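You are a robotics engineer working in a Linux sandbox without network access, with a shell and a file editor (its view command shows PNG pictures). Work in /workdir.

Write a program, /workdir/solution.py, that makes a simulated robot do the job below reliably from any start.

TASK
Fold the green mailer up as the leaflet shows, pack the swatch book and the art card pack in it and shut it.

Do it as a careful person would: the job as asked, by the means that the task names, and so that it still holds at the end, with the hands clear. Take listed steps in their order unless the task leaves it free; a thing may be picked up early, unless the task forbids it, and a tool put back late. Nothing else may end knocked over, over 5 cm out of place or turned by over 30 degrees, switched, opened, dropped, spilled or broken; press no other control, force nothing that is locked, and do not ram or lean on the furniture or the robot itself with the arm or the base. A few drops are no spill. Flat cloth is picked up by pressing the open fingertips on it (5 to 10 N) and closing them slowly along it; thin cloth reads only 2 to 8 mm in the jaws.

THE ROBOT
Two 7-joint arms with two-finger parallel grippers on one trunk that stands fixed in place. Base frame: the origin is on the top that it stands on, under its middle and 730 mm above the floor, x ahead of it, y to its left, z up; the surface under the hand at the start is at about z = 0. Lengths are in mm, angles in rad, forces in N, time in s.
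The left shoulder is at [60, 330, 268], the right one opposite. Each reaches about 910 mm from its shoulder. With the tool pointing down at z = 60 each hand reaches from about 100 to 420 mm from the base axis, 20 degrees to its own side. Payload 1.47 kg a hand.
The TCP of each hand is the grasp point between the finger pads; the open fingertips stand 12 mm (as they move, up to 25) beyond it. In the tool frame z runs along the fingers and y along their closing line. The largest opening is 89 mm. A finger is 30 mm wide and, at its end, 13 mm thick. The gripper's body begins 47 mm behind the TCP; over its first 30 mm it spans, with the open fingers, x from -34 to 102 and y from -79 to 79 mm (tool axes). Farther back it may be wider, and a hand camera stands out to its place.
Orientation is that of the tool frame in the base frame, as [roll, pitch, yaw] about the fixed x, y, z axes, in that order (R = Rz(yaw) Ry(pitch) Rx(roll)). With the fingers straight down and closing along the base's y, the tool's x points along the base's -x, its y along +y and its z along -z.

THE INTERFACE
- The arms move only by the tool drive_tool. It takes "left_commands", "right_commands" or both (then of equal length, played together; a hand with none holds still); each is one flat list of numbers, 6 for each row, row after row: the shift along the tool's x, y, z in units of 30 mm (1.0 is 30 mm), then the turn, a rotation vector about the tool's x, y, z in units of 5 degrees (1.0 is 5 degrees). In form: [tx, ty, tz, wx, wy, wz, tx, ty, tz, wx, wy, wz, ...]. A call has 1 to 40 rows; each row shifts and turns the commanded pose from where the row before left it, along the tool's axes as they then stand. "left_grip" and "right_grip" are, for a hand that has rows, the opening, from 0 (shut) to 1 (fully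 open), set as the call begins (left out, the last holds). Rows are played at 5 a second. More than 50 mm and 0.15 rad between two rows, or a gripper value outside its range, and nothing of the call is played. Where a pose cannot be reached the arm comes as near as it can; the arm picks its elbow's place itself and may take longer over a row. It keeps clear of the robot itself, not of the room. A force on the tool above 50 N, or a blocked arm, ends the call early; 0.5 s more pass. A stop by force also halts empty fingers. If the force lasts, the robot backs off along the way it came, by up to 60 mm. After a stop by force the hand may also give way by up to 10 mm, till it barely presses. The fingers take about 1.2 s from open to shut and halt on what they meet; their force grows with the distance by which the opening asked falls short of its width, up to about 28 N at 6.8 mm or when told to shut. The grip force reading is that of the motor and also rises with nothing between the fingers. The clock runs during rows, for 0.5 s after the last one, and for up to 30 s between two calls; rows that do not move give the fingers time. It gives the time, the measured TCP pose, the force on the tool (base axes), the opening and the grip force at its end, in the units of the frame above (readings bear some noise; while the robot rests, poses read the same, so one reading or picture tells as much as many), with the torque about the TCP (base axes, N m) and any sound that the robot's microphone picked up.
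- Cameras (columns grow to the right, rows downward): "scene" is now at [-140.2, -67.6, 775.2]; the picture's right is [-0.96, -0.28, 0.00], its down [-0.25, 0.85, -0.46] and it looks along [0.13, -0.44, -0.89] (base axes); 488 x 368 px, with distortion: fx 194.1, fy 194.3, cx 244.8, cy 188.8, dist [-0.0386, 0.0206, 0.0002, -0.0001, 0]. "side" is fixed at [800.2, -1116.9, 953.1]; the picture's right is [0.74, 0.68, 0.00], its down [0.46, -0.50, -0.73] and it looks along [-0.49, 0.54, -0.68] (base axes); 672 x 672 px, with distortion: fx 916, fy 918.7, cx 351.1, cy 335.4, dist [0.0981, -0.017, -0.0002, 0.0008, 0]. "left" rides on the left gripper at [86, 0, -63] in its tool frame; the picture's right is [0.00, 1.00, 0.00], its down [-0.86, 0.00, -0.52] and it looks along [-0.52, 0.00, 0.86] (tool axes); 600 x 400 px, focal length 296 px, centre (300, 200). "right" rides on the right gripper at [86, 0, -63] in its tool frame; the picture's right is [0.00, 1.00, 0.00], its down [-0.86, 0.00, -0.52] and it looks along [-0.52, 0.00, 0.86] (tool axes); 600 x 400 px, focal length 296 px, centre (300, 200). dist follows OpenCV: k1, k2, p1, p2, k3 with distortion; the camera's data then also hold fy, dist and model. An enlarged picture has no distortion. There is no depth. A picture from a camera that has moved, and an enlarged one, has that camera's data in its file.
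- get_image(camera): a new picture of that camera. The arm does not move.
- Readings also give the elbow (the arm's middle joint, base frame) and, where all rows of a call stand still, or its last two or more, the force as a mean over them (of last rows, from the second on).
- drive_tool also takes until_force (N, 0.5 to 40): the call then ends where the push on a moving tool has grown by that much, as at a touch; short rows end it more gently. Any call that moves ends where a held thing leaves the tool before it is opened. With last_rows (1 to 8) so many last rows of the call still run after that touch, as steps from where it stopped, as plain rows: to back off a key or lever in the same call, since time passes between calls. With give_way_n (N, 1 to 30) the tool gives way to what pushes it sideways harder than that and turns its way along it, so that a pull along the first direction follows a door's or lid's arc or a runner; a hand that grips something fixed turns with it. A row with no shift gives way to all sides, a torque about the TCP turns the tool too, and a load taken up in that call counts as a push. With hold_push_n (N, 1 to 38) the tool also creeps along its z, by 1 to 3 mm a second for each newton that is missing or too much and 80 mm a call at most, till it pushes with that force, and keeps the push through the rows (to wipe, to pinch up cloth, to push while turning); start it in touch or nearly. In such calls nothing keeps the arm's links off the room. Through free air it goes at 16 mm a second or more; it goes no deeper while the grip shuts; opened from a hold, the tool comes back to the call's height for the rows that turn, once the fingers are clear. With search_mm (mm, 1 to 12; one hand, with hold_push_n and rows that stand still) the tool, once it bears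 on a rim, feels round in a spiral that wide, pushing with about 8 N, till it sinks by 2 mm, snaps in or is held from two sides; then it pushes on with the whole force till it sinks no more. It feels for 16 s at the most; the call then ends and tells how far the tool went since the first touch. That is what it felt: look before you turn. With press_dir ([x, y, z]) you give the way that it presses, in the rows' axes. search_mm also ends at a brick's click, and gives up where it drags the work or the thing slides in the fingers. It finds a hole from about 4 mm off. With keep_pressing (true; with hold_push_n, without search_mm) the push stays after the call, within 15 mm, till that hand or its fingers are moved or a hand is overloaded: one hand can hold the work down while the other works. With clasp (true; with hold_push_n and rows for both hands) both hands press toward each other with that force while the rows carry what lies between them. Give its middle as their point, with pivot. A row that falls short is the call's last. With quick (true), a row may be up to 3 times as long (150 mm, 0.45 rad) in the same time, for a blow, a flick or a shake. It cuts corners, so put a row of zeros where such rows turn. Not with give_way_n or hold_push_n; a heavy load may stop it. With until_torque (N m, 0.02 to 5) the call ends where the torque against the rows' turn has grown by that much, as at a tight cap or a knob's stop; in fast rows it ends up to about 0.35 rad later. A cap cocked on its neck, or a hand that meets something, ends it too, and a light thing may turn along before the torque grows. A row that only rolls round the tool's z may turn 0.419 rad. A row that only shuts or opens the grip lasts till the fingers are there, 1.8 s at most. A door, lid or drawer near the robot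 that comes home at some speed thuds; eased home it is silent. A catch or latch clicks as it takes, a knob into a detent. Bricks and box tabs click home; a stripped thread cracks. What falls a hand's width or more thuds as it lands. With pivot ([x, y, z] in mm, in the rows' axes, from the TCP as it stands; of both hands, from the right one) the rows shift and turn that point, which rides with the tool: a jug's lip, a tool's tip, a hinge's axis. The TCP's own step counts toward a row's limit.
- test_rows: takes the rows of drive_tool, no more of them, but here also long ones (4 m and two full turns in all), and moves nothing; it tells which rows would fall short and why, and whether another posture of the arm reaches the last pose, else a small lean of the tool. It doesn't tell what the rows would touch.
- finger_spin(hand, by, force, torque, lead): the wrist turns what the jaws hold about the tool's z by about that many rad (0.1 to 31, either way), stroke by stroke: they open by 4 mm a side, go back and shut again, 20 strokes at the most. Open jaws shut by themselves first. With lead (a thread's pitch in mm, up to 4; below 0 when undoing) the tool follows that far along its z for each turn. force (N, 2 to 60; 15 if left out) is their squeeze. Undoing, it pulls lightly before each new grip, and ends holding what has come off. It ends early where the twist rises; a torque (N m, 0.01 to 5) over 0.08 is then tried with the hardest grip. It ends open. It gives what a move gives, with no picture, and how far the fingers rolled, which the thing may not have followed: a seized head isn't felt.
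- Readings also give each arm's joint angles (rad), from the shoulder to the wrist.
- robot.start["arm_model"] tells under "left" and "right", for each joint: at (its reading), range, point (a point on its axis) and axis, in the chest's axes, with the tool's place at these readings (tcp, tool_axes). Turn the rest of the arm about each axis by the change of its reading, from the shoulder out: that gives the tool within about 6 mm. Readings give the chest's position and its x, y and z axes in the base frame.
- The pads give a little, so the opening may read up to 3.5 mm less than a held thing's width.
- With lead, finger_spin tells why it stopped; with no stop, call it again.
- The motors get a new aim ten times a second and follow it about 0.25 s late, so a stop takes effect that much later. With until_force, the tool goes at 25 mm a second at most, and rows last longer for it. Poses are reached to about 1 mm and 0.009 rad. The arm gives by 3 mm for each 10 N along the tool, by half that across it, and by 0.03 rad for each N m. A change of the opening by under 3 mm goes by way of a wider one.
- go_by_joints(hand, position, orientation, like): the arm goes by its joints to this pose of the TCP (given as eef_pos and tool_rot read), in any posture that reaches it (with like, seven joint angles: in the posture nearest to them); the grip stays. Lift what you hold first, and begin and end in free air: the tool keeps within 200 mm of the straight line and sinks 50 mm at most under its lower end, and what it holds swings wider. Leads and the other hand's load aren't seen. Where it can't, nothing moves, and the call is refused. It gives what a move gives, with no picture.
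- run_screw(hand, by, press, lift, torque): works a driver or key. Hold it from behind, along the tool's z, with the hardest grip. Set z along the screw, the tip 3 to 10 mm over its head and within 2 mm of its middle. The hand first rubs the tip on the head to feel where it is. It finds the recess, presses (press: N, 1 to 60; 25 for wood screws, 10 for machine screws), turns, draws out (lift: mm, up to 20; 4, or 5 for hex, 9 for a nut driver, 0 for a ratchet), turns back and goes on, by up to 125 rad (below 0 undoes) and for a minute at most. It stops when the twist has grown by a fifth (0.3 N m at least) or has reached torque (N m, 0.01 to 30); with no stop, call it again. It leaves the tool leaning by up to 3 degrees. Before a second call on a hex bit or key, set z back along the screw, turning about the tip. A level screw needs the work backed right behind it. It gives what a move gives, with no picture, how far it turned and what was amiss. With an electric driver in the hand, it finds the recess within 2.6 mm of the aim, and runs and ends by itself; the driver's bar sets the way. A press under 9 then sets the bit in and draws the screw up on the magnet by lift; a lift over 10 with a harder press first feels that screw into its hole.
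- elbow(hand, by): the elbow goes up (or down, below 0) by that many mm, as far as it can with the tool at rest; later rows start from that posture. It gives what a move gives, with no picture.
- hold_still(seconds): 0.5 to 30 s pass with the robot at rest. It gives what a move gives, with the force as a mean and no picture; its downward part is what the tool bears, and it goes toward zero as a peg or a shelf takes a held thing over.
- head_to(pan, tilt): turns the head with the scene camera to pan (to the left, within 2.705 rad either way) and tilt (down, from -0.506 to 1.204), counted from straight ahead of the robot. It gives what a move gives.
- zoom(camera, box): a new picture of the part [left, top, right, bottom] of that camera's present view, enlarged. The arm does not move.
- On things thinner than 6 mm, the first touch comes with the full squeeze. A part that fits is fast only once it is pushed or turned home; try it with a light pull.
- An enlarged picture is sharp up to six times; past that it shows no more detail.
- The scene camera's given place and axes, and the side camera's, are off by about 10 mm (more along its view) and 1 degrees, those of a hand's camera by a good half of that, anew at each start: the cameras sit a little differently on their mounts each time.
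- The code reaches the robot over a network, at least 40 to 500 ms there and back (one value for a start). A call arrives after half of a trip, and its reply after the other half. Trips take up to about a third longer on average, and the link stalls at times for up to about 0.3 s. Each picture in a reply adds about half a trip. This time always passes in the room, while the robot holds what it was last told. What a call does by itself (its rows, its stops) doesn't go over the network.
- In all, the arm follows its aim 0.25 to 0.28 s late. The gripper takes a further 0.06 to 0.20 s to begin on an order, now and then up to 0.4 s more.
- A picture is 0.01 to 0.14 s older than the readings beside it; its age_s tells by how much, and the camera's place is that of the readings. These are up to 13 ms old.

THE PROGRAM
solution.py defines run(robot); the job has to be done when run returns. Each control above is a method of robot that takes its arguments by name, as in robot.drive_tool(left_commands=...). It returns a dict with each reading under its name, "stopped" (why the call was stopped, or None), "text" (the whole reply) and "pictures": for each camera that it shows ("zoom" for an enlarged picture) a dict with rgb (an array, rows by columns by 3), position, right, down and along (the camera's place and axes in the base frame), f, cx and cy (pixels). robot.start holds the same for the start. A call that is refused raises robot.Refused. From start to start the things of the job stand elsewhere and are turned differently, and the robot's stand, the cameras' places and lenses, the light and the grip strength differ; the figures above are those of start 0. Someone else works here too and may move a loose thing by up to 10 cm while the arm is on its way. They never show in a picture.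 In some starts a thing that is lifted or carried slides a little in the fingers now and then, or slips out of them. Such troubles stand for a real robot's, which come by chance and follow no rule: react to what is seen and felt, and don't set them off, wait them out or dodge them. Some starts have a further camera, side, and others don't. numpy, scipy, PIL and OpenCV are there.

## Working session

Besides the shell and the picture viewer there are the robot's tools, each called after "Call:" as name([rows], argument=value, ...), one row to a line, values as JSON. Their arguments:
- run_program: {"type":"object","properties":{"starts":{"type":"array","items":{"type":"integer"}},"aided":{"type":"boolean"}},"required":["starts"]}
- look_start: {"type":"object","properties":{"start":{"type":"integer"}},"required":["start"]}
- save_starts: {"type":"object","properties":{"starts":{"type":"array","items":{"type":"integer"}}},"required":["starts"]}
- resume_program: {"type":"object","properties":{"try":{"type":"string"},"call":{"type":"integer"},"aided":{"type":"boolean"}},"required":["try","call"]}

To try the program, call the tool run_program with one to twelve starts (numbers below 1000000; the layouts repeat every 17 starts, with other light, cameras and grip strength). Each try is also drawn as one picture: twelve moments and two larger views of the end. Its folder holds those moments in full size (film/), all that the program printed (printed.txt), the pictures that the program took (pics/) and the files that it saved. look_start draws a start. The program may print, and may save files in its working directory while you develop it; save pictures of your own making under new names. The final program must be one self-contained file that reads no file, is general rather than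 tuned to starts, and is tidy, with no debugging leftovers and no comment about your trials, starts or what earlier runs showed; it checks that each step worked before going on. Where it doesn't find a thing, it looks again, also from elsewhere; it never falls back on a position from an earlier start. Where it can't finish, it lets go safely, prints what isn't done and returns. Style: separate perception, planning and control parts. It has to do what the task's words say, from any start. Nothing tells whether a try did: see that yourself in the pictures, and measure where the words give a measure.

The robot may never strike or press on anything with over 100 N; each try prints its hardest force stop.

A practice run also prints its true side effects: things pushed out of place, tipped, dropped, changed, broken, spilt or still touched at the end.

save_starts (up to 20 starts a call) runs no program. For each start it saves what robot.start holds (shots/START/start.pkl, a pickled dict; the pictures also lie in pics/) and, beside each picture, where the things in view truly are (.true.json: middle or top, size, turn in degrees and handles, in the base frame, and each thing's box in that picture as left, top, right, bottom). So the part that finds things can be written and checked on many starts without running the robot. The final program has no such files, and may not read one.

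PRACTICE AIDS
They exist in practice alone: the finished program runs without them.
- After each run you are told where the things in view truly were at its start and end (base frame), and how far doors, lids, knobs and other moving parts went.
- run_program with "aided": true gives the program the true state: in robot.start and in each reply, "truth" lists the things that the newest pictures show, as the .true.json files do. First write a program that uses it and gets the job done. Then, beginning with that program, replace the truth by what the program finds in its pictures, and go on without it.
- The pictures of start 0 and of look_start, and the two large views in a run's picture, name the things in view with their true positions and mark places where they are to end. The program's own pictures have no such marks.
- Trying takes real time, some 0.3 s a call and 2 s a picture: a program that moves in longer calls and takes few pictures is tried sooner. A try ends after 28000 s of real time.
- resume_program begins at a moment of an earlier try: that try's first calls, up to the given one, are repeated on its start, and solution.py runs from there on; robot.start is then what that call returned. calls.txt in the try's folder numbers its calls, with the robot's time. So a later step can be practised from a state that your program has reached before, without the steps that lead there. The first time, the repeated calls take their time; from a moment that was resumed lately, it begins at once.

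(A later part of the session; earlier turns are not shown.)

```bash
cd /workdir && ls && wc -l src/*.py && cat mk
```

```text
L.py
dev.py
dv
ev.py
exp.py
lg
lib0.py
lib1.py
lib2.py
lib3.py
lib4.py
lib5.py
lib6.py
mk
model.py
mont.py
pics
pr
runs
s1.py
seq.py
shots
solution.py
src
src_076
start0
sw.py
t1.py
t2.py
t3.py
t4.py
t5.py
t6.py
t7.py
t8.py
tab.py
v
   122 src/00_geometry.py
   216 src/10_models.py
   106 src/20_views.py
   245 src/22_mailer_sight.py
   145 src/24_item_sight.py
   242 src/30_postures.py
   297 src/32_ways.py
   213 src/34_layout.py
   165 src/40_body.py
   152 src/42_sight.py
   171 src/44_hands.py
   374 src/50_steps.py
    36 src/60_job.py
  2484 total
cat src/*.py "$@" > solution.py
```

```bash
cd /workdir && cat src/50_steps.py
```

```text
# ======================================================================================
# Control: the steps of the job
# ======================================================================================

class Packer:
    """Each step starts from what is seen, ends with the free hands on their perches, and looks at its result."""

    def __init__(self, robot):
        self.body = Body(robot)
        self.sight = Sight(self.body)
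        self.hands = Hands(self.body, self.sight)
        self.side, self.spoilt, self.packings = 1, [], 0

    @property
    def mailer(self):
        return self.sight.mailer

    def lay(self, strokes, side):
        return laid_out(strokes, self.mailer.frame, side)

    def at(self, tool, side):
        return self.mailer.frame @ mirrored(tool, side)

    def perch_hands(self):
        for arm in sorted(ARM_NAME, key=lambda arm: arm * self.body.tool(arm)[1, 3]):
            if arm != self.hands.holder:
                self.hands.perch(arm)

    def review(self, folds=None, frame=None, drift=6):
        """Perches the free hands and looks, with these folds and this place expected."""
        self.sight.expect(folds or {}, frame)
        self.perch_hands()
        self.sight.observe(drift)
        if self.hands.holder:
            self.hands.learn_hold(self.mailer.frame)

    def let_go(self):
        """Sets down what is carried, and takes both hands away from the work."""
        body, hands = self.body, self.hands
        for arm in sorted(ARM_NAME, key=lambda arm: arm == hands.holder):
            if ITEM_SIZE[1] - 6 < body.opening(arm) < ITEM_SIZE[1] + 4 and body.read(arm, "finger_force") > 5:
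                with suppress(Trouble):
                    body.touch(arm, (20 - body.tool(arm)[2, 3]) * Z, 4)
            if body.tool(arm)[2, 3] < 260:
                hands.withdraw(arm)
        self.perch_hands()

    def recover(self, folds):
        """After trouble: frees both hands and looks at how things stand."""
        self.let_go()
        if self.mailer:
            self.review({fold: self.mailer.folds[fold] for fold in folds}, drift=40)
            self.search()

    def demand(self, fold, low, high=180):
        if not low <= self.mailer.folds[fold] <= high:
            raise Trouble(f"the {fold} panel stands at {self.mailer.folds[fold]:.0f} degrees")

    # ---- making room -----------------------------------------------------------------

    def views_from(self, arm, tool, places=()):
        """Enlarged pictures of some places and a whole one, taken with the hand at a pose."""
        self.hands.enter(arm, [tool])
        whole = self.body.look(ARM_NAME[arm])
        views = [self.body.zoom(ARM_NAME[arm], np.array(place, float), 170) for place in places] + [whole]
        self.hands.perch(arm)
        return views

    def search(self):
        """Looks for what is missing: from the head and the perches first, then from elsewhere."""
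        sight = self.sight
        if not sight.missing:
            return
        self.perch_hands()
        views = sight.table_views()
        sight.find_missing(views)
        first = 1 if self.mailer and self.mailer.centre[1] > 0 else -1
        for k, arm in product((0, 1), (first, -first)):
            if sight.missing:
                tool, place = lookouts(arm)[k]
                views = self.views_from(arm, tool, [place]) + (views if "mailer" in sight.missing else [])
                sight.find_missing(views)
        if sight.missing:
            raise Trouble(f"the {' and the '.join(sorted(sight.missing))} cannot be seen")

    def make_room(self):
        self.side, moves = plan_parking(self.mailer, self.sight.items)
        for name, spot in moves:
            self.carry_item(name, [spot, spot @ flat_pose(0, 0, 180)], into_box=False)

    def centre_blank(self):
        for _ in range(25):
            if is_at_station(self.mailer):
                return
            arm, way, frame = self.hands.best_way(drag_options(self.mailer.frame, self.sight.item_points()))
            self.hands.approach(arm, way, 0)
            if self.hands.land(arm, way[1]):
                self.body.shift(arm, -2 * Z)
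                self.body.shift(arm, (way[2] - way[1])[:3, 3], step=12)
            self.hands.lift_off(arm)
            self.review(frame=frame, drift=40)
        raise Trouble("the blank does not follow the fingers")

    def calibrate(self):
        views = self.sight.mailer_views() + [self.views_from(arm, crosswise_look(arm))[0] for arm in ARM_NAME]
        if not self.sight.calibrate(views, self.mailer):
            raise Trouble("the pictures of the blank do not agree")

    # ---- the long walls --------------------------------------------------------------

    def raise_front_wall(self):
        hands, body = self.hands, self.body
        self.centre_blank()
        side = arm = 1 if self.mailer.yaw > 90 else -1
        seat, spot = self.at(at_front_edge(7), side), self.at(BASE_PRESS, side)
        hands.enter(-arm, [moved(spot, 60 * Z), spot] + lifted_off(-arm, spot), 0)
        hands.approach(arm, [moved(seat, 70 * Z), seat] + whole_way(self.lay(front_lift(), side)), 0)
        hands.land(arm, seat, 2, depth=2)
        level = (body.tool(arm)[2, 3] - seat[2, 3]) * Z
        hands.press(-arm, spot, 32)
        inward = self.mailer.frame[:3, 1]
        for gap in (-3, -6, -9, -12):
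            body.move(arm, moved(self.at(at_front_edge(gap), side), level), 3)
            if -body.force(arm) @ inward > 4:
                break
        else:
            raise Trouble("the finger did not meet the edge of the front wall")
        felt = (body.tool(arm) - self.at(at_front_edge(0), side))[:3, 3] @ inward * inward
        hands.play(arm, laid_out(front_lift(), moved(self.mailer.frame, level + felt), side))
        hands.lift_off(-arm)
        self.review({"front": 76})
        self.demand("front", 62)

    def crease_back_wall(self):
        hands, side = self.hands, self.side
        goal = station(*SWING_STATION, side)
        hands.take_wall(-side, self.mailer, SWING_GRIP, whole_way(laid_out(base_swing(SWING_GRIP), goal, side)))
        hands.carry(goal, 90)
        self.review({"front": 90}, goal)
        spot = self.at(BACK_PRESS, side)
        up, halfway, down = self.lay(base_swing(mirrored(hands.grip, side)), side)
        hands.enter(side, [moved(spot, 60 * Z), spot] + whole_way(self.lay(off_back_wall(), side)), 0)
        hands.press(side, spot, 20)
        hands.play(-side, [up, halfway])
        hands.play(side, self.lay(off_back_wall(), side))
        hands.play(-side, [down])
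        hands.leave_wall()
        self.review({"front": 43, "back": 31}, hands.place @ flat_pose(0, 16, 0), drift=10)
        self.demand("back", 18)

    def stand_walls(self):
        hands, side = self.hands, self.side
        spot = self.at(FLAP_PRESS, side)
        hands.approach(-side, low_approach(-side, spot), 0)
        self.body.move(-side, low_approach(-side, spot)[:3])
        hands.press(-side, spot, 28)
        if self.mailer.folds["back"] < 76:
            easy, hard, out = (self.lay(part, side) for part in back_push(self.mailer.folds))
            hands.enter(side, whole_way(easy + hard + out), 0)
            hands.play(side, easy)
            for tool in whole_way(hard):
                self.body.move(side, tool, 4)
                if self.body.force(side)[2] > 33:
                    break
            hands.play(side, out)
            self.sight.expect({"back": 85, "lid": 3, sided("back ear", side): 0, sided("back ear", -side): -18})
        strokes = self.lay(front_push(self.mailer.folds["front"]), side)
        hands.enter(side, whole_way(strokes), 0)
        hands.play(side, strokes)
        self.body.move(-side, low_approach(-side, spot)[2::-1])
        self.review({"front": 76}, drift=10)
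        self.demand("back", 73)
        self.demand("front", 66)

    # ---- the sides -------------------------------------------------------------------

    def hold_at(self, place, side, wall=88):
        """Has the hand opposite to a side hold the mailer at a station."""
        hands, goal = self.hands, station(*place, side)
        if hands.holder == side:
            self.put_down(MAIN_STATION, side)
        if hands.holder is None:
            rolling = station(*SIDE_STATION, side)
            ahead = [held(frame, angle, mirrored(HOLDING_GRIP, side)) for frame, angle in (
                (goal, wall), (goal, 80), (rolling, 88), (tipped(rolling, side, True), 88), (rolling, 88),
                (station(*MAIN_STATION, side), 88))]
            hands.take_wall(-side, self.mailer, HOLDING_GRIP, ahead)
        elif apart(hands.place, goal) < 6 and hands.wall == wall:
            return
        hands.carry(goal, wall)
        self.review({"front": wall}, goal)

    def put_down(self, place, side):
        goal = station(*place, side)
        self.hands.carry(goal, 87)
        self.hands.leave_wall()
        self.review({"front": 84}, goal)

    def is_locked(self, side):
        return self.mailer.folds[sided("outer", side)] > 75

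    def fold_ears(self, side):
        hands, first = self.hands, not self.is_locked(-side)
        back_ear, front_ear = sided("back ear", side), sided("front ear", side)
        self.hold_at(EAR_STATION, side, 104 if first else 86)
        wall = 80 if first else 84
        back, front = self.lay(back_ear_push(), side), self.lay(front_ear_push(wall), side)
        hands.enter(side, whole_way(back + front), 0)
        hands.play(side, back)
        hands.carry(hands.place, wall)
        hands.play(side, front)
        hands.carry(hands.place, 88)
        self.review({"front": 88, back_ear: 89, front_ear: 89})
        self.demand(back_ear, 72)
        self.demand(front_ear, 72)

    def raise_flap(self, side):
        hands = self.hands
        self.hold_at(SIDE_STATION, side)
        beside, under, lift = (self.lay(part, side) for part in flap_lift())
        place = hands.place
        hands.enter(side, whole_way(beside + under + lift), 0)
        hands.play(side, beside)
        hands.carry(tipped(place, side, not self.is_locked(-side)))
        hands.play(side, under)
        hands.carry(place)
        hands.play(side, lift)
        self.review({sided("outer", side): 40})
        self.demand(sided("outer", side), 22)

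    def roll_side(self, side):
        hands, clicks = self.hands, self.body.clicks
        self.hold_at(SIDE_STATION, side)
        as_left = {sided(name, 1): self.mailer.folds[sided(name, side)] for name in SIDE_PANELS}
        strokes = self.lay(([] if self.is_locked(-side) else back_nudge()) + side_roll(as_left), side)
        rim = self.at(RIM_PRESS, side)
        hands.enter(side, whole_way(strokes) + [rim], strokes[0].opening)
        hands.play(side, strokes)
        hands.land(side, rim)
        hands.bear_down(side, 28, 5)
        self.body.move(side, moved(rim, 60 * Z))
        locked = self.body.clicks >= clicks + 2
        self.review({sided(name, side): a for name, a in zip(SIDE_PANELS, (90, 88, 92) if locked else (48, 33, 68))})
        self.demand(sided("outer", side), 78)
        if not locked:
            raise Trouble("the tabs did not click into their slots")
        self.sight.settle({sided(name, side): 90 for name in EARS + SIDE_PANELS})

    # ---- the things ------------------------------------------------------------------

    def pick_up(self, name, grasp, later):
        """Looks at the thing again on the way down, and closes the fingers on it."""
        body, sight, arm = self.body, self.sight, grasp.arm
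        self.spoilt.append(grasp)
        self.hands.enter(arm, low_approach(arm, grasp.pick(sight.items[name])) + later, grasp.opening)
        sight.look_at_item(name, arm)
        body.move(arm, low_approach(arm, grasp.pick(sight.items[name]))[1:3], opening=grasp.opening)
        sight.look_at_item(name, arm)
        if body.move(arm, low_approach(arm, grasp.pick(sight.items[name]))[2:], 5, until_force=8):
            raise Trouble(f"a finger met something beside the {name}")
        body.grip(arm, 0)
        if abs(body.opening(arm) - ITEM_SIZE[1]) > 6:
            raise Trouble(f"the fingers did not close on the {name}")

    def set_down(self, name, grasp, goal):
        """Lowers the held thing till it stands at its goal; if it meets something before, lifts it and looks again."""
        body, arm = self.body, grasp.arm
        height = body.aim[arm][2, 3]
        for _ in range(3):
            put = goal @ self.sight.look_at_held(name, arm, grasp.holding())
            body.move(arm, raised(put, height), 12, loaded=True)
            body.move(arm, moved(put, -4 * Z), 4, loaded=True, until_force=4)
            if body.tool(arm)[2, 3] < put[2, 3] + 9:
                return put
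            body.move(arm, raised(put, height), 12, loaded=True)
        raise Trouble(f"the {name} does not go down to its place")

    def carry_item(self, name, goals, into_box):
        body, sight = self.body, self.sight
        grasp, goal = plan_carrying(sight.items[name], goals, into_box, sight.obstacles(name),
                                    self.hands.quality, self.spoilt)
        arm, put = grasp.arm, goal @ grasp.holding()
        self.pick_up(name, grasp, carrying_way(grasp.pick(sight.items[name]), put, into_box)
                     + [put] + way_off(arm, put, into_box))
        self.spoilt.clear()
        if into_box:
            sight.confirm()
        sight.missing.add(name)
        body.move(arm, carrying_way(body.aim[arm], put, into_box), 20, loaded=True)
        put = self.set_down(name, grasp, goal)
        body.grip(arm, ITEM_SIZE[1] + (5 if into_box else 14))
        sight.items[name] = goal
        sight.missing.remove(name)
        body.move(arm, way_off(arm, put, into_box))
        if not into_box:
            sight.look_at_item(name, arm)
        self.hands.perch(arm)

    def pack(self, name):
        """Puts a thing in the box. If it comes to lie badly it is set anew, but only twice for that reason."""
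        sight = self.sight

        def will_do(frame):
            return lies_well(frame, not sight.packed) or self.packings > 2 and is_in_box(frame)

        if self.hands.holder:
            self.put_down(MAIN_STATION, self.side)
        if not will_do(inv(self.mailer.frame) @ sight.items[name]):
            self.packings += 1
            self.carry_item(name, [self.mailer.frame @ place_in_box(sight.packed)], into_box=True)
            self.review()
        in_box = sight.look_in_box(name)
        if not will_do(in_box):
            raise Trouble(f"the {name} lies badly in the box")
        sight.packed[name], self.packings = in_box, 0
        del sight.items[name]

    # ---- the lid ---------------------------------------------------------------------

    def fold_tuck(self, side):
        self.hold_at(LID_STATION, side, 87)
        self.hands.work(side, self.lay(tuck_roll(self.mailer.folds), side))
        self.review({"tuck": 63})
        self.demand("tuck", 50)

    def fold_wing(self, side):
        self.hold_at(LID_STATION, side, 87)
        self.hands.work(side, self.lay(wing_fold(self.mailer.folds), side))
        self.review({sided("wing", side): 91})
        self.demand(sided("wing", side), 84)

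    def shut_lid(self, side):
        if self.hands.holder:
            self.put_down(SHUT_STATION, side)
        self.hands.work(side, self.lay(lid_shutting(self.mailer.folds), side))
        self.review({"back": 90, "lid": 82, "tuck": 90}, drift=15)
        self.demand("lid", 74)

    def press_lid(self, side):
        spot = self.at(LID_PRESS, side)
        self.hands.approach(side, [moved(spot, 60 * Z), spot] + lifted_off(side, spot), 0)
        self.body.move(side, moved(spot, 30 * Z))
        self.body.touch(side, -40 * Z, 5)
        self.hands.bear_down(side, 25, 10)
        self.body.call("hold_still", seconds=5)
        self.body.shift(side, 14 * Z, step=0.7)
        self.hands.lift_off(side, 60)
        self.review({"lid": 88})
        self.demand("lid", 83)

    def steps(self):
        """What each step is for, how it is done, and which folds it may change."""
        yield "find the mailer and the things", self.search, []
        yield "put the things aside", self.make_room, []
        yield "bring the blank before the robot", self.centre_blank, []
        yield "check the cameras on the blank", self.calibrate, []
        yield "raise the front wall", self.raise_front_wall, ["front"]
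        yield "crease the back wall", self.crease_back_wall, ["front", "back"]
        yield "stand the long walls up", self.stand_walls, ["front", "back"]
        side = self.side
        for each in (side, -side):
            ears, flap = ([sided(name, each) for name in names] for names in (EARS, SIDE_PANELS))
            yield f"fold the {ARM_NAME[each]} ears in", partial(self.fold_ears, each), ["front", "back", *ears]
            yield f"raise the {ARM_NAME[each]} side flap", partial(self.raise_flap, each), ["front", *flap]
            yield f"roll the {ARM_NAME[each]} side in", partial(self.roll_side, each), ["front", "back", *flap]
        for name in ITEMS:
            yield f"pack the {name}", partial(self.pack, name), []
        yield "fold the tuck flap", partial(self.fold_tuck, side), ["lid", "tuck"]
        for each in (side, -side):
            yield f"fold the {ARM_NAME[each]} wing", partial(self.fold_wing, each), [sided("wing", each)]
        yield "shut the lid", partial(self.shut_lid, side), ["lid", "tuck"]
        yield "press the lid home", partial(self.press_lid, side), ["lid"]
```

```bash
cd /workdir && cat src/00_geometry.py src/10_models.py
```

```text
"""Fold the green mailer, pack the swatch book and the art card pack in it, and shut it.

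Parts: geometry, models, perception, planning, control, and the job itself.
Lengths are in mm and angles in degrees, joint angles in rad. Poses are 4 x 4 matrices.
An arm or a side of the box is +1 (left) or -1 (right).
"""
from contextlib import suppress
from dataclasses import dataclass, field, replace
from functools import partial
from itertools import product

import cv2
import numpy as np
from numpy.linalg import inv, norm
from scipy.linalg import block_diag
from scipy.spatial import ConvexHull
from scipy.spatial.transform import Rotation


class Trouble(Exception):
    """A step could not be planned or did not go as planned."""


# ======================================================================================
# Geometry
# ======================================================================================

X, Y, Z = np.eye(3)


def unit(v):
    return np.asarray(v, float) / norm(v)


def turn(axis, angle):
    return Rotation.from_rotvec(np.asarray(axis, float) * np.radians(angle)).as_matrix()


def heading(angle):
    return np.array([np.cos(np.radians(angle)), np.sin(np.radians(angle)), 0.0])


def bearing(v):
    return np.degrees(np.arctan2(v[1], v[0]))


def wrap(angle, period=360):
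    return (angle + period / 2) % period - period / 2


def pose(axes=np.eye(3), position=(0, 0, 0)):
    out = np.eye(4)
    out[:3, :3], out[:3, 3] = axes, position
    return out


def flat_pose(x, y, yaw):
    return pose(turn(Z, yaw), (x, y, 0))


def turn_about(point, axis, angle):
    axes = turn(axis, angle)
    return pose(axes, point - axes @ point)


def moved(frame, shift):
    return pose(frame[:3, :3], frame[:3, 3] + shift)


def placed(axes, point, feature):
    """The pose with these axes that brings its own point `feature` to `point`."""
    return pose(axes, np.asarray(point, float) - axes @ np.asarray(feature, float))


def apply(frame, points):
    return np.asarray(points, float) @ frame[:3, :3].T + frame[:3, 3]


def axes_from(z, y):
    z = unit(z)
    y = unit(y - z * np.dot(y, z))
    return np.column_stack([np.cross(y, z), y, z])


def difference(a, b):
    """Shift (base axes) and rotation vector (a's axes) that lead from pose a to pose b."""
    return b[:3, 3] - a[:3, 3], Rotation.from_matrix(a[:3, :3].T @ b[:3, :3]).as_rotvec()


def apart(a, b):
    """How far two poses are from each other, with a turn counted at an arm of 100 mm."""
    shift, spin = difference(a, b)
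    return norm(shift) + 100 * norm(spin)


def subdivided(way, step, angle):
    """The way with poses put in between, at most `step` mm and `angle` rad apart."""
    out = [way[0]]
    for a, b in zip(way, way[1:]):
        shift, spin = difference(a, b)
        n = max(1, int(np.ceil(max(norm(shift) / step, norm(spin) / angle) - 1e-6)))
        parts = np.arange(1, n + 1)[:, None] / n
        spins = Rotation.from_rotvec(parts * spin).as_matrix()
        out += [pose(a[:3, :3] @ r, a[:3, 3] + k * shift) for r, k in zip(spins, parts)]
    return out


def segment_distance(points, a, b):
    along = np.clip((points - a) @ (b - a) / np.dot(b - a, b - a), 0, 1)
    return norm(points - a - along[..., None] * (b - a), axis=-1)


def block_corners(block):
    return np.array(list(product(block[0:2], block[2:4], block[4:6])), float)


def block_distance(points, blocks):
    """Signed distance of each point to the nearest block (x0, x1, y0, y1, z0, z1)."""
    out = np.maximum(blocks[:, 0::2] - points[..., None, :], points[..., None, :] - blocks[:, 1::2])
    return (norm(np.maximum(out, 0), axis=-1) + np.minimum(out.max(-1), 0)).min(-1)


# ======================================================================================
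# Models: the robot
# ======================================================================================

ARM_NAME = {1: "left", -1: "right"}
LINKS = np.array([[0, 0, 0], [0, 0, 0], [0, 0, 293], [52.5, 0, 0], [-77.5, 0, 342.5],
                  [0, 0, 0], [-76, 0, 97]], float)
FLANGE_TO_TCP = 149.8
JOINT_LOW = np.array([-3.054, -2.024, -3.054, -0.052, -3.054, -1.658, -3.054])
JOINT_HIGH = np.array([3.054, 2.059, 3.054, 3.159, 3.054, 3.106, 3.054])
FULL_OPENING = 89.0
HAND_CAMERA = np.array([86.0, 0, -63])
MAST = [(np.array([0.0, 0, 0]), np.array([0.0, 0, 55]), 47),
        (np.array([-65.0, 0, 78]), np.array([52.0, 0, 78]), 34),
        (np.array([10.0, 0, 90]), np.array([-150.0, 0, 700]), 22)]


def shoulder(arm):
    return np.array([60.0, 330.0 * arm, 268.0])


def column(arm):
    """The fixed post under a shoulder as a capsule."""
    return shoulder(arm) * [1, 1, 0], shoulder(arm), 63


def kinematics(arm, joints):
    """Tool axes, TCP, joint axes and joint points for a batch of postures (n x 7)."""
    n = len(joints)
    axes, point = np.tile(np.eye(3), (n, 1, 1)), np.tile(shoulder(arm), (n, 1))
    joint_axes, joint_points = np.empty((n, 7, 3)), np.empty((n, 7, 3))
    cos, sin = np.cos(joints)[..., None], np.sin(joints)[..., None]
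    for i in range(7):
        point = point + axes @ LINKS[i]
        a, b, about, sign = (2, 0, 1, 1) if i % 2 else (0, 1, 2, -arm)
        joint_axes[:, i], joint_points[:, i] = sign * axes[:, :, about], point
        u, v = axes[:, :, a].copy(), axes[:, :, b].copy()
        axes[:, :, a] = cos[:, i] * u + sign * sin[:, i] * v
        axes[:, :, b] = cos[:, i] * v - sign * sin[:, i] * u
    return axes * [-1, -1, 1], point + axes[:, :, 2] * FLANGE_TO_TCP, joint_axes, joint_points


def arm_balls(arm, joints):
    """Centres (n x k x 3) and radii of balls that fill an arm from shoulder to palm."""
    axes, tcp, joint_axes, points = kinematics(arm, joints)
    side, tool = -arm * joint_axes, axes[:, :, 2]
    forearm = points[:, 5] - 250 * side[:, 4]
    spine = [(points[:, 1], 0, 0), (points[:, 1] + 75 * side[:, 1], 54, 1),
             (points[:, 1] + 130 * side[:, 2], 58, 2), (points[:, 2] - 80 * side[:, 2], 55, 2),
             (points[:, 3] + 50 * side[:, 3], 52, 2), (points[:, 3] - 70 * side[:, 3], 50, 3),
             (forearm - 50 * side[:, 3], 50, 3), (forearm + 90 * side[:, 4], 48, 2),
             (points[:, 5] - 70 * side[:, 5] - 70 * side[:, 4], 40, 3), (points[:, 5] - 60 * side[:, 5], 42, 2),
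             (points[:, 5] + 35 * side[:, 5], 48, 2), (points[:, 6] - 100 * tool, 46, 2), (tcp - 105 * tool, 48, 4)]
    centres, radii = [], []
    for (a, _, _), (b, radius, count) in zip(spine, spine[1:]):
        centres += [a + k / count * (b - a) for k in range(1, count + 1)]
        radii += [radius] * count
    return np.stack(centres, 1), np.array(radii, float)


def tip_length(opening):
    """How far the fingertips stand beyond the TCP."""
    return np.sqrt(55 ** 2 - (opening / 2 - 8.985) ** 2) - 29.84


TIP = tip_length(0)


def hand_blocks(opening):
    """The gripper with its camera as blocks in the tool frame."""
    t, o = tip_length(opening), opening / 2
    blocks = [[-22, 28, -51, 51, -100, -47], [-31, 36, -52, 52, -165, -100], [-56, -30, -15, 15, -124, -80],
              [70, 108, -15, 15, -100, -50], [31, 80, -8, 8, -130, -85]]
    finger = [(16, o, o + 6.3, t - 40, t), (8, o, o + 13, t - 40, t - 8), (14, o, o + 16, t - 55, t - 40),
              (14, o + 4, o + 30, t - 68, t - 54), (7, 64, 85, -76, -44), (7, 50, 70, -90, -72)]
    for side, (x, y0, y1, z0, z1) in product((1, -1), finger):
        blocks.append([-x, x, *sorted((side * y0, side * y1)), z0, z1])
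    return np.array(blocks, float)


def hand_balls(axes, tcp, opening):
    """Centres (n x k x 3) and radii of balls that fill the gripper at n poses."""
    t, o = tip_length(opening), opening / 2
    balls = [(0, 0, -75, 42), (-40, 0, -100, 24), (55, 0, -105, 20), (89, 0, -75, 28)]
    for side in (1, -1):
        balls += [(0, side * (o + 3), t - 14, 15), (0, side * (o + 8), t - 45, 18), (0, side * 62, -62, 24)]
    balls = np.array(balls)
    return balls[:, :3] @ axes.transpose(0, 2, 1) + tcp[:, None], balls[:, 3]


def all_balls(arm, joints, opening):
    """Centres and radii of the balls that fill an arm and its hand in one posture."""
    parts = arm_balls(arm, joints[None]), hand_balls(*kinematics(arm, joints[None])[:2], opening)
    return np.vstack([centres[0] for centres, _ in parts]), np.concatenate([radii for _, radii in parts])


# ======================================================================================
# Models: the mailer and the things that go in it
# ======================================================================================
# The mailer's frame lies under the middle of its base: x along the long side, y toward
# the lid. Each panel is described where it lies in the flat blank.

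CARD = 3.0
HALF_LENGTH, HALF_DEPTH = 88.3, 54.0
FRONT_EDGE, LID_CREASE, TUCK_CREASE, TUCK_EDGE = -114.0, 115.2, 219.5, 274.0
EAR_CREASE, WING_CREASE, FLAP_EDGE = 84.8, 77.0, 217.4
BLANK_MIDDLE = np.array([0.0, 45, 0])
EARS, SIDE_PANELS = ("back ear", "front ear"), ("outer", "top", "inner")

# Each thing's frame lies under its middle, with x along its long side.
ITEMS = ("swatch book", "art card pack")
ITEM_SIZE = np.array([92.0, 53.0, 17.5])
ITEM_POINTS = np.array(list(product(np.linspace(-0.5, 0.5, 7), np.linspace(-0.5, 0.5, 4), (0, 1)))) * ITEM_SIZE


@dataclass
class Panel:
    parent: str
    hinge: np.ndarray
    axis: np.ndarray
    outline: np.ndarray

    def samples(self, step):
        """Points that cover the panel's middle plane, its rim included."""
        low, high = self.outline.min(0), self.outline.max(0)
        contour = self.outline.astype(np.float32)
        points = [p for p in product(np.arange(low[0], high[0], step), np.arange(low[1], high[1], step))
                  if cv2.pointPolygonTest(contour, p, False) > 0]
        for a, b in zip(self.outline, np.roll(self.outline, -1, 0)):
            points += list(np.linspace(a, b, int(norm(b - a) / step) + 1, endpoint=False))
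        return np.column_stack([points, np.full(len(points), CARD / 2)])


def sided(name, side):
    return f"{name} {ARM_NAME[side]}"


def make_panels():
    """The panels, parents first, with outlines that run counter-clockwise."""
    def panel(parent, hinge, axis, outline):
        outline = np.array(outline, float)
        if cv2.contourArea(outline.astype(np.float32), True) < 0:
            outline = outline[::-1]
        return Panel(parent, np.array([*hinge, CARD / 2]), axis, outline)

    def symmetric(half, flip):
        return half + [tuple(np.multiply(p, flip)) for p in half[::-1]]

    def across(*half):
        return symmetric(list(half), (-1, 1))

    panels = {
        "base": panel("", (0, 0), X, across((HALF_LENGTH, -HALF_DEPTH), (HALF_LENGTH, HALF_DEPTH))),
        "front": panel("base", (0, -HALF_DEPTH), -X, across(
            (EAR_CREASE, -HALF_DEPTH), (EAR_CREASE, FRONT_EDGE), (10, FRONT_EDGE), (8.5, -108.5), (3.5, -104.5))),
        "back": panel("base", (0, HALF_DEPTH), X, across((EAR_CREASE, HALF_DEPTH), (EAR_CREASE, LID_CREASE))),
        "lid": panel("back", (0, LID_CREASE), X, across((WING_CREASE, LID_CREASE), (WING_CREASE, TUCK_CREASE))),
        "tuck": panel("lid", (0, TUCK_CREASE), X, across((72, TUCK_CREASE), (72, 255), (67, 267.5), (55, TUCK_EDGE))),
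    }
    ear = [(EAR_CREASE, 56), (134.3, 56), (134.3, 97.5), (109.3, 110.8), (EAR_CREASE, 113)]
    wing = [(WING_CREASE, 117), (88, 119.5), (99, 126.5), (117, 145), (128.3, 163), (128.3, 194.3), (WING_CREASE, 212)]
    inner = [(156.1, 51.2), (215, 48.3)]
    for side in (1, -1):
        for name, parent, outline in (
                ("back ear", "back", ear),
                ("front ear", "front", [(x, -y) for x, y in ear]),
                ("wing", "lid", wing),
                ("outer", "base", symmetric([(HALF_LENGTH, 55), (149.3, 55)], (1, -1))),
                ("top", sided("outer", side), symmetric([(149.3, 51), (156.1, 51)], (1, -1))),
                ("inner", sided("top", side), symmetric(inner, (1, -1)))):
            panels[sided(name, side)] = panel(parent, (side * outline[0][0], 0), -side * Y,
                                              [(side * x, y) for x, y in outline])
    return panels


PANELS = make_panels()
FOLDS = list(PANELS)[1:]
PANEL_POINTS = {name: panel.samples(12) for name, panel in PANELS.items()}
BLANK_POINTS = np.vstack([panel.samples(25) for panel in PANELS.values()])


def panel_frame(name, folds):
    """Takes a panel from its place in the flat blank to its place at these folds."""
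    panel = PANELS[name]
    if not panel.parent:
        return np.eye(4)
    return panel_frame(panel.parent, folds) @ turn_about(panel.hinge, panel.axis, folds.get(name, 0))


@dataclass
class Mailer:
    frame: np.ndarray
    folds: dict = field(default_factory=lambda: dict.fromkeys(FOLDS, 0.0))

    @property
    def centre(self):
        return self.frame[:3, 3]

    @property
    def yaw(self):
        return bearing(self.frame[:3, 0])

    def folded(self, folds):
        return Mailer(self.frame, {**self.folds, **folds})

    def frames(self):
        out = {}
        for name, panel in PANELS.items():
            out[name] = (out[panel.parent] @ turn_about(panel.hinge, panel.axis, self.folds[name])
                         if panel.parent else self.frame)
        return np.array(list(out.values()))

    def points(self):
        return np.vstack([apply(frame, PANEL_POINTS[name]) for name, frame in zip(PANELS, self.frames())])
```

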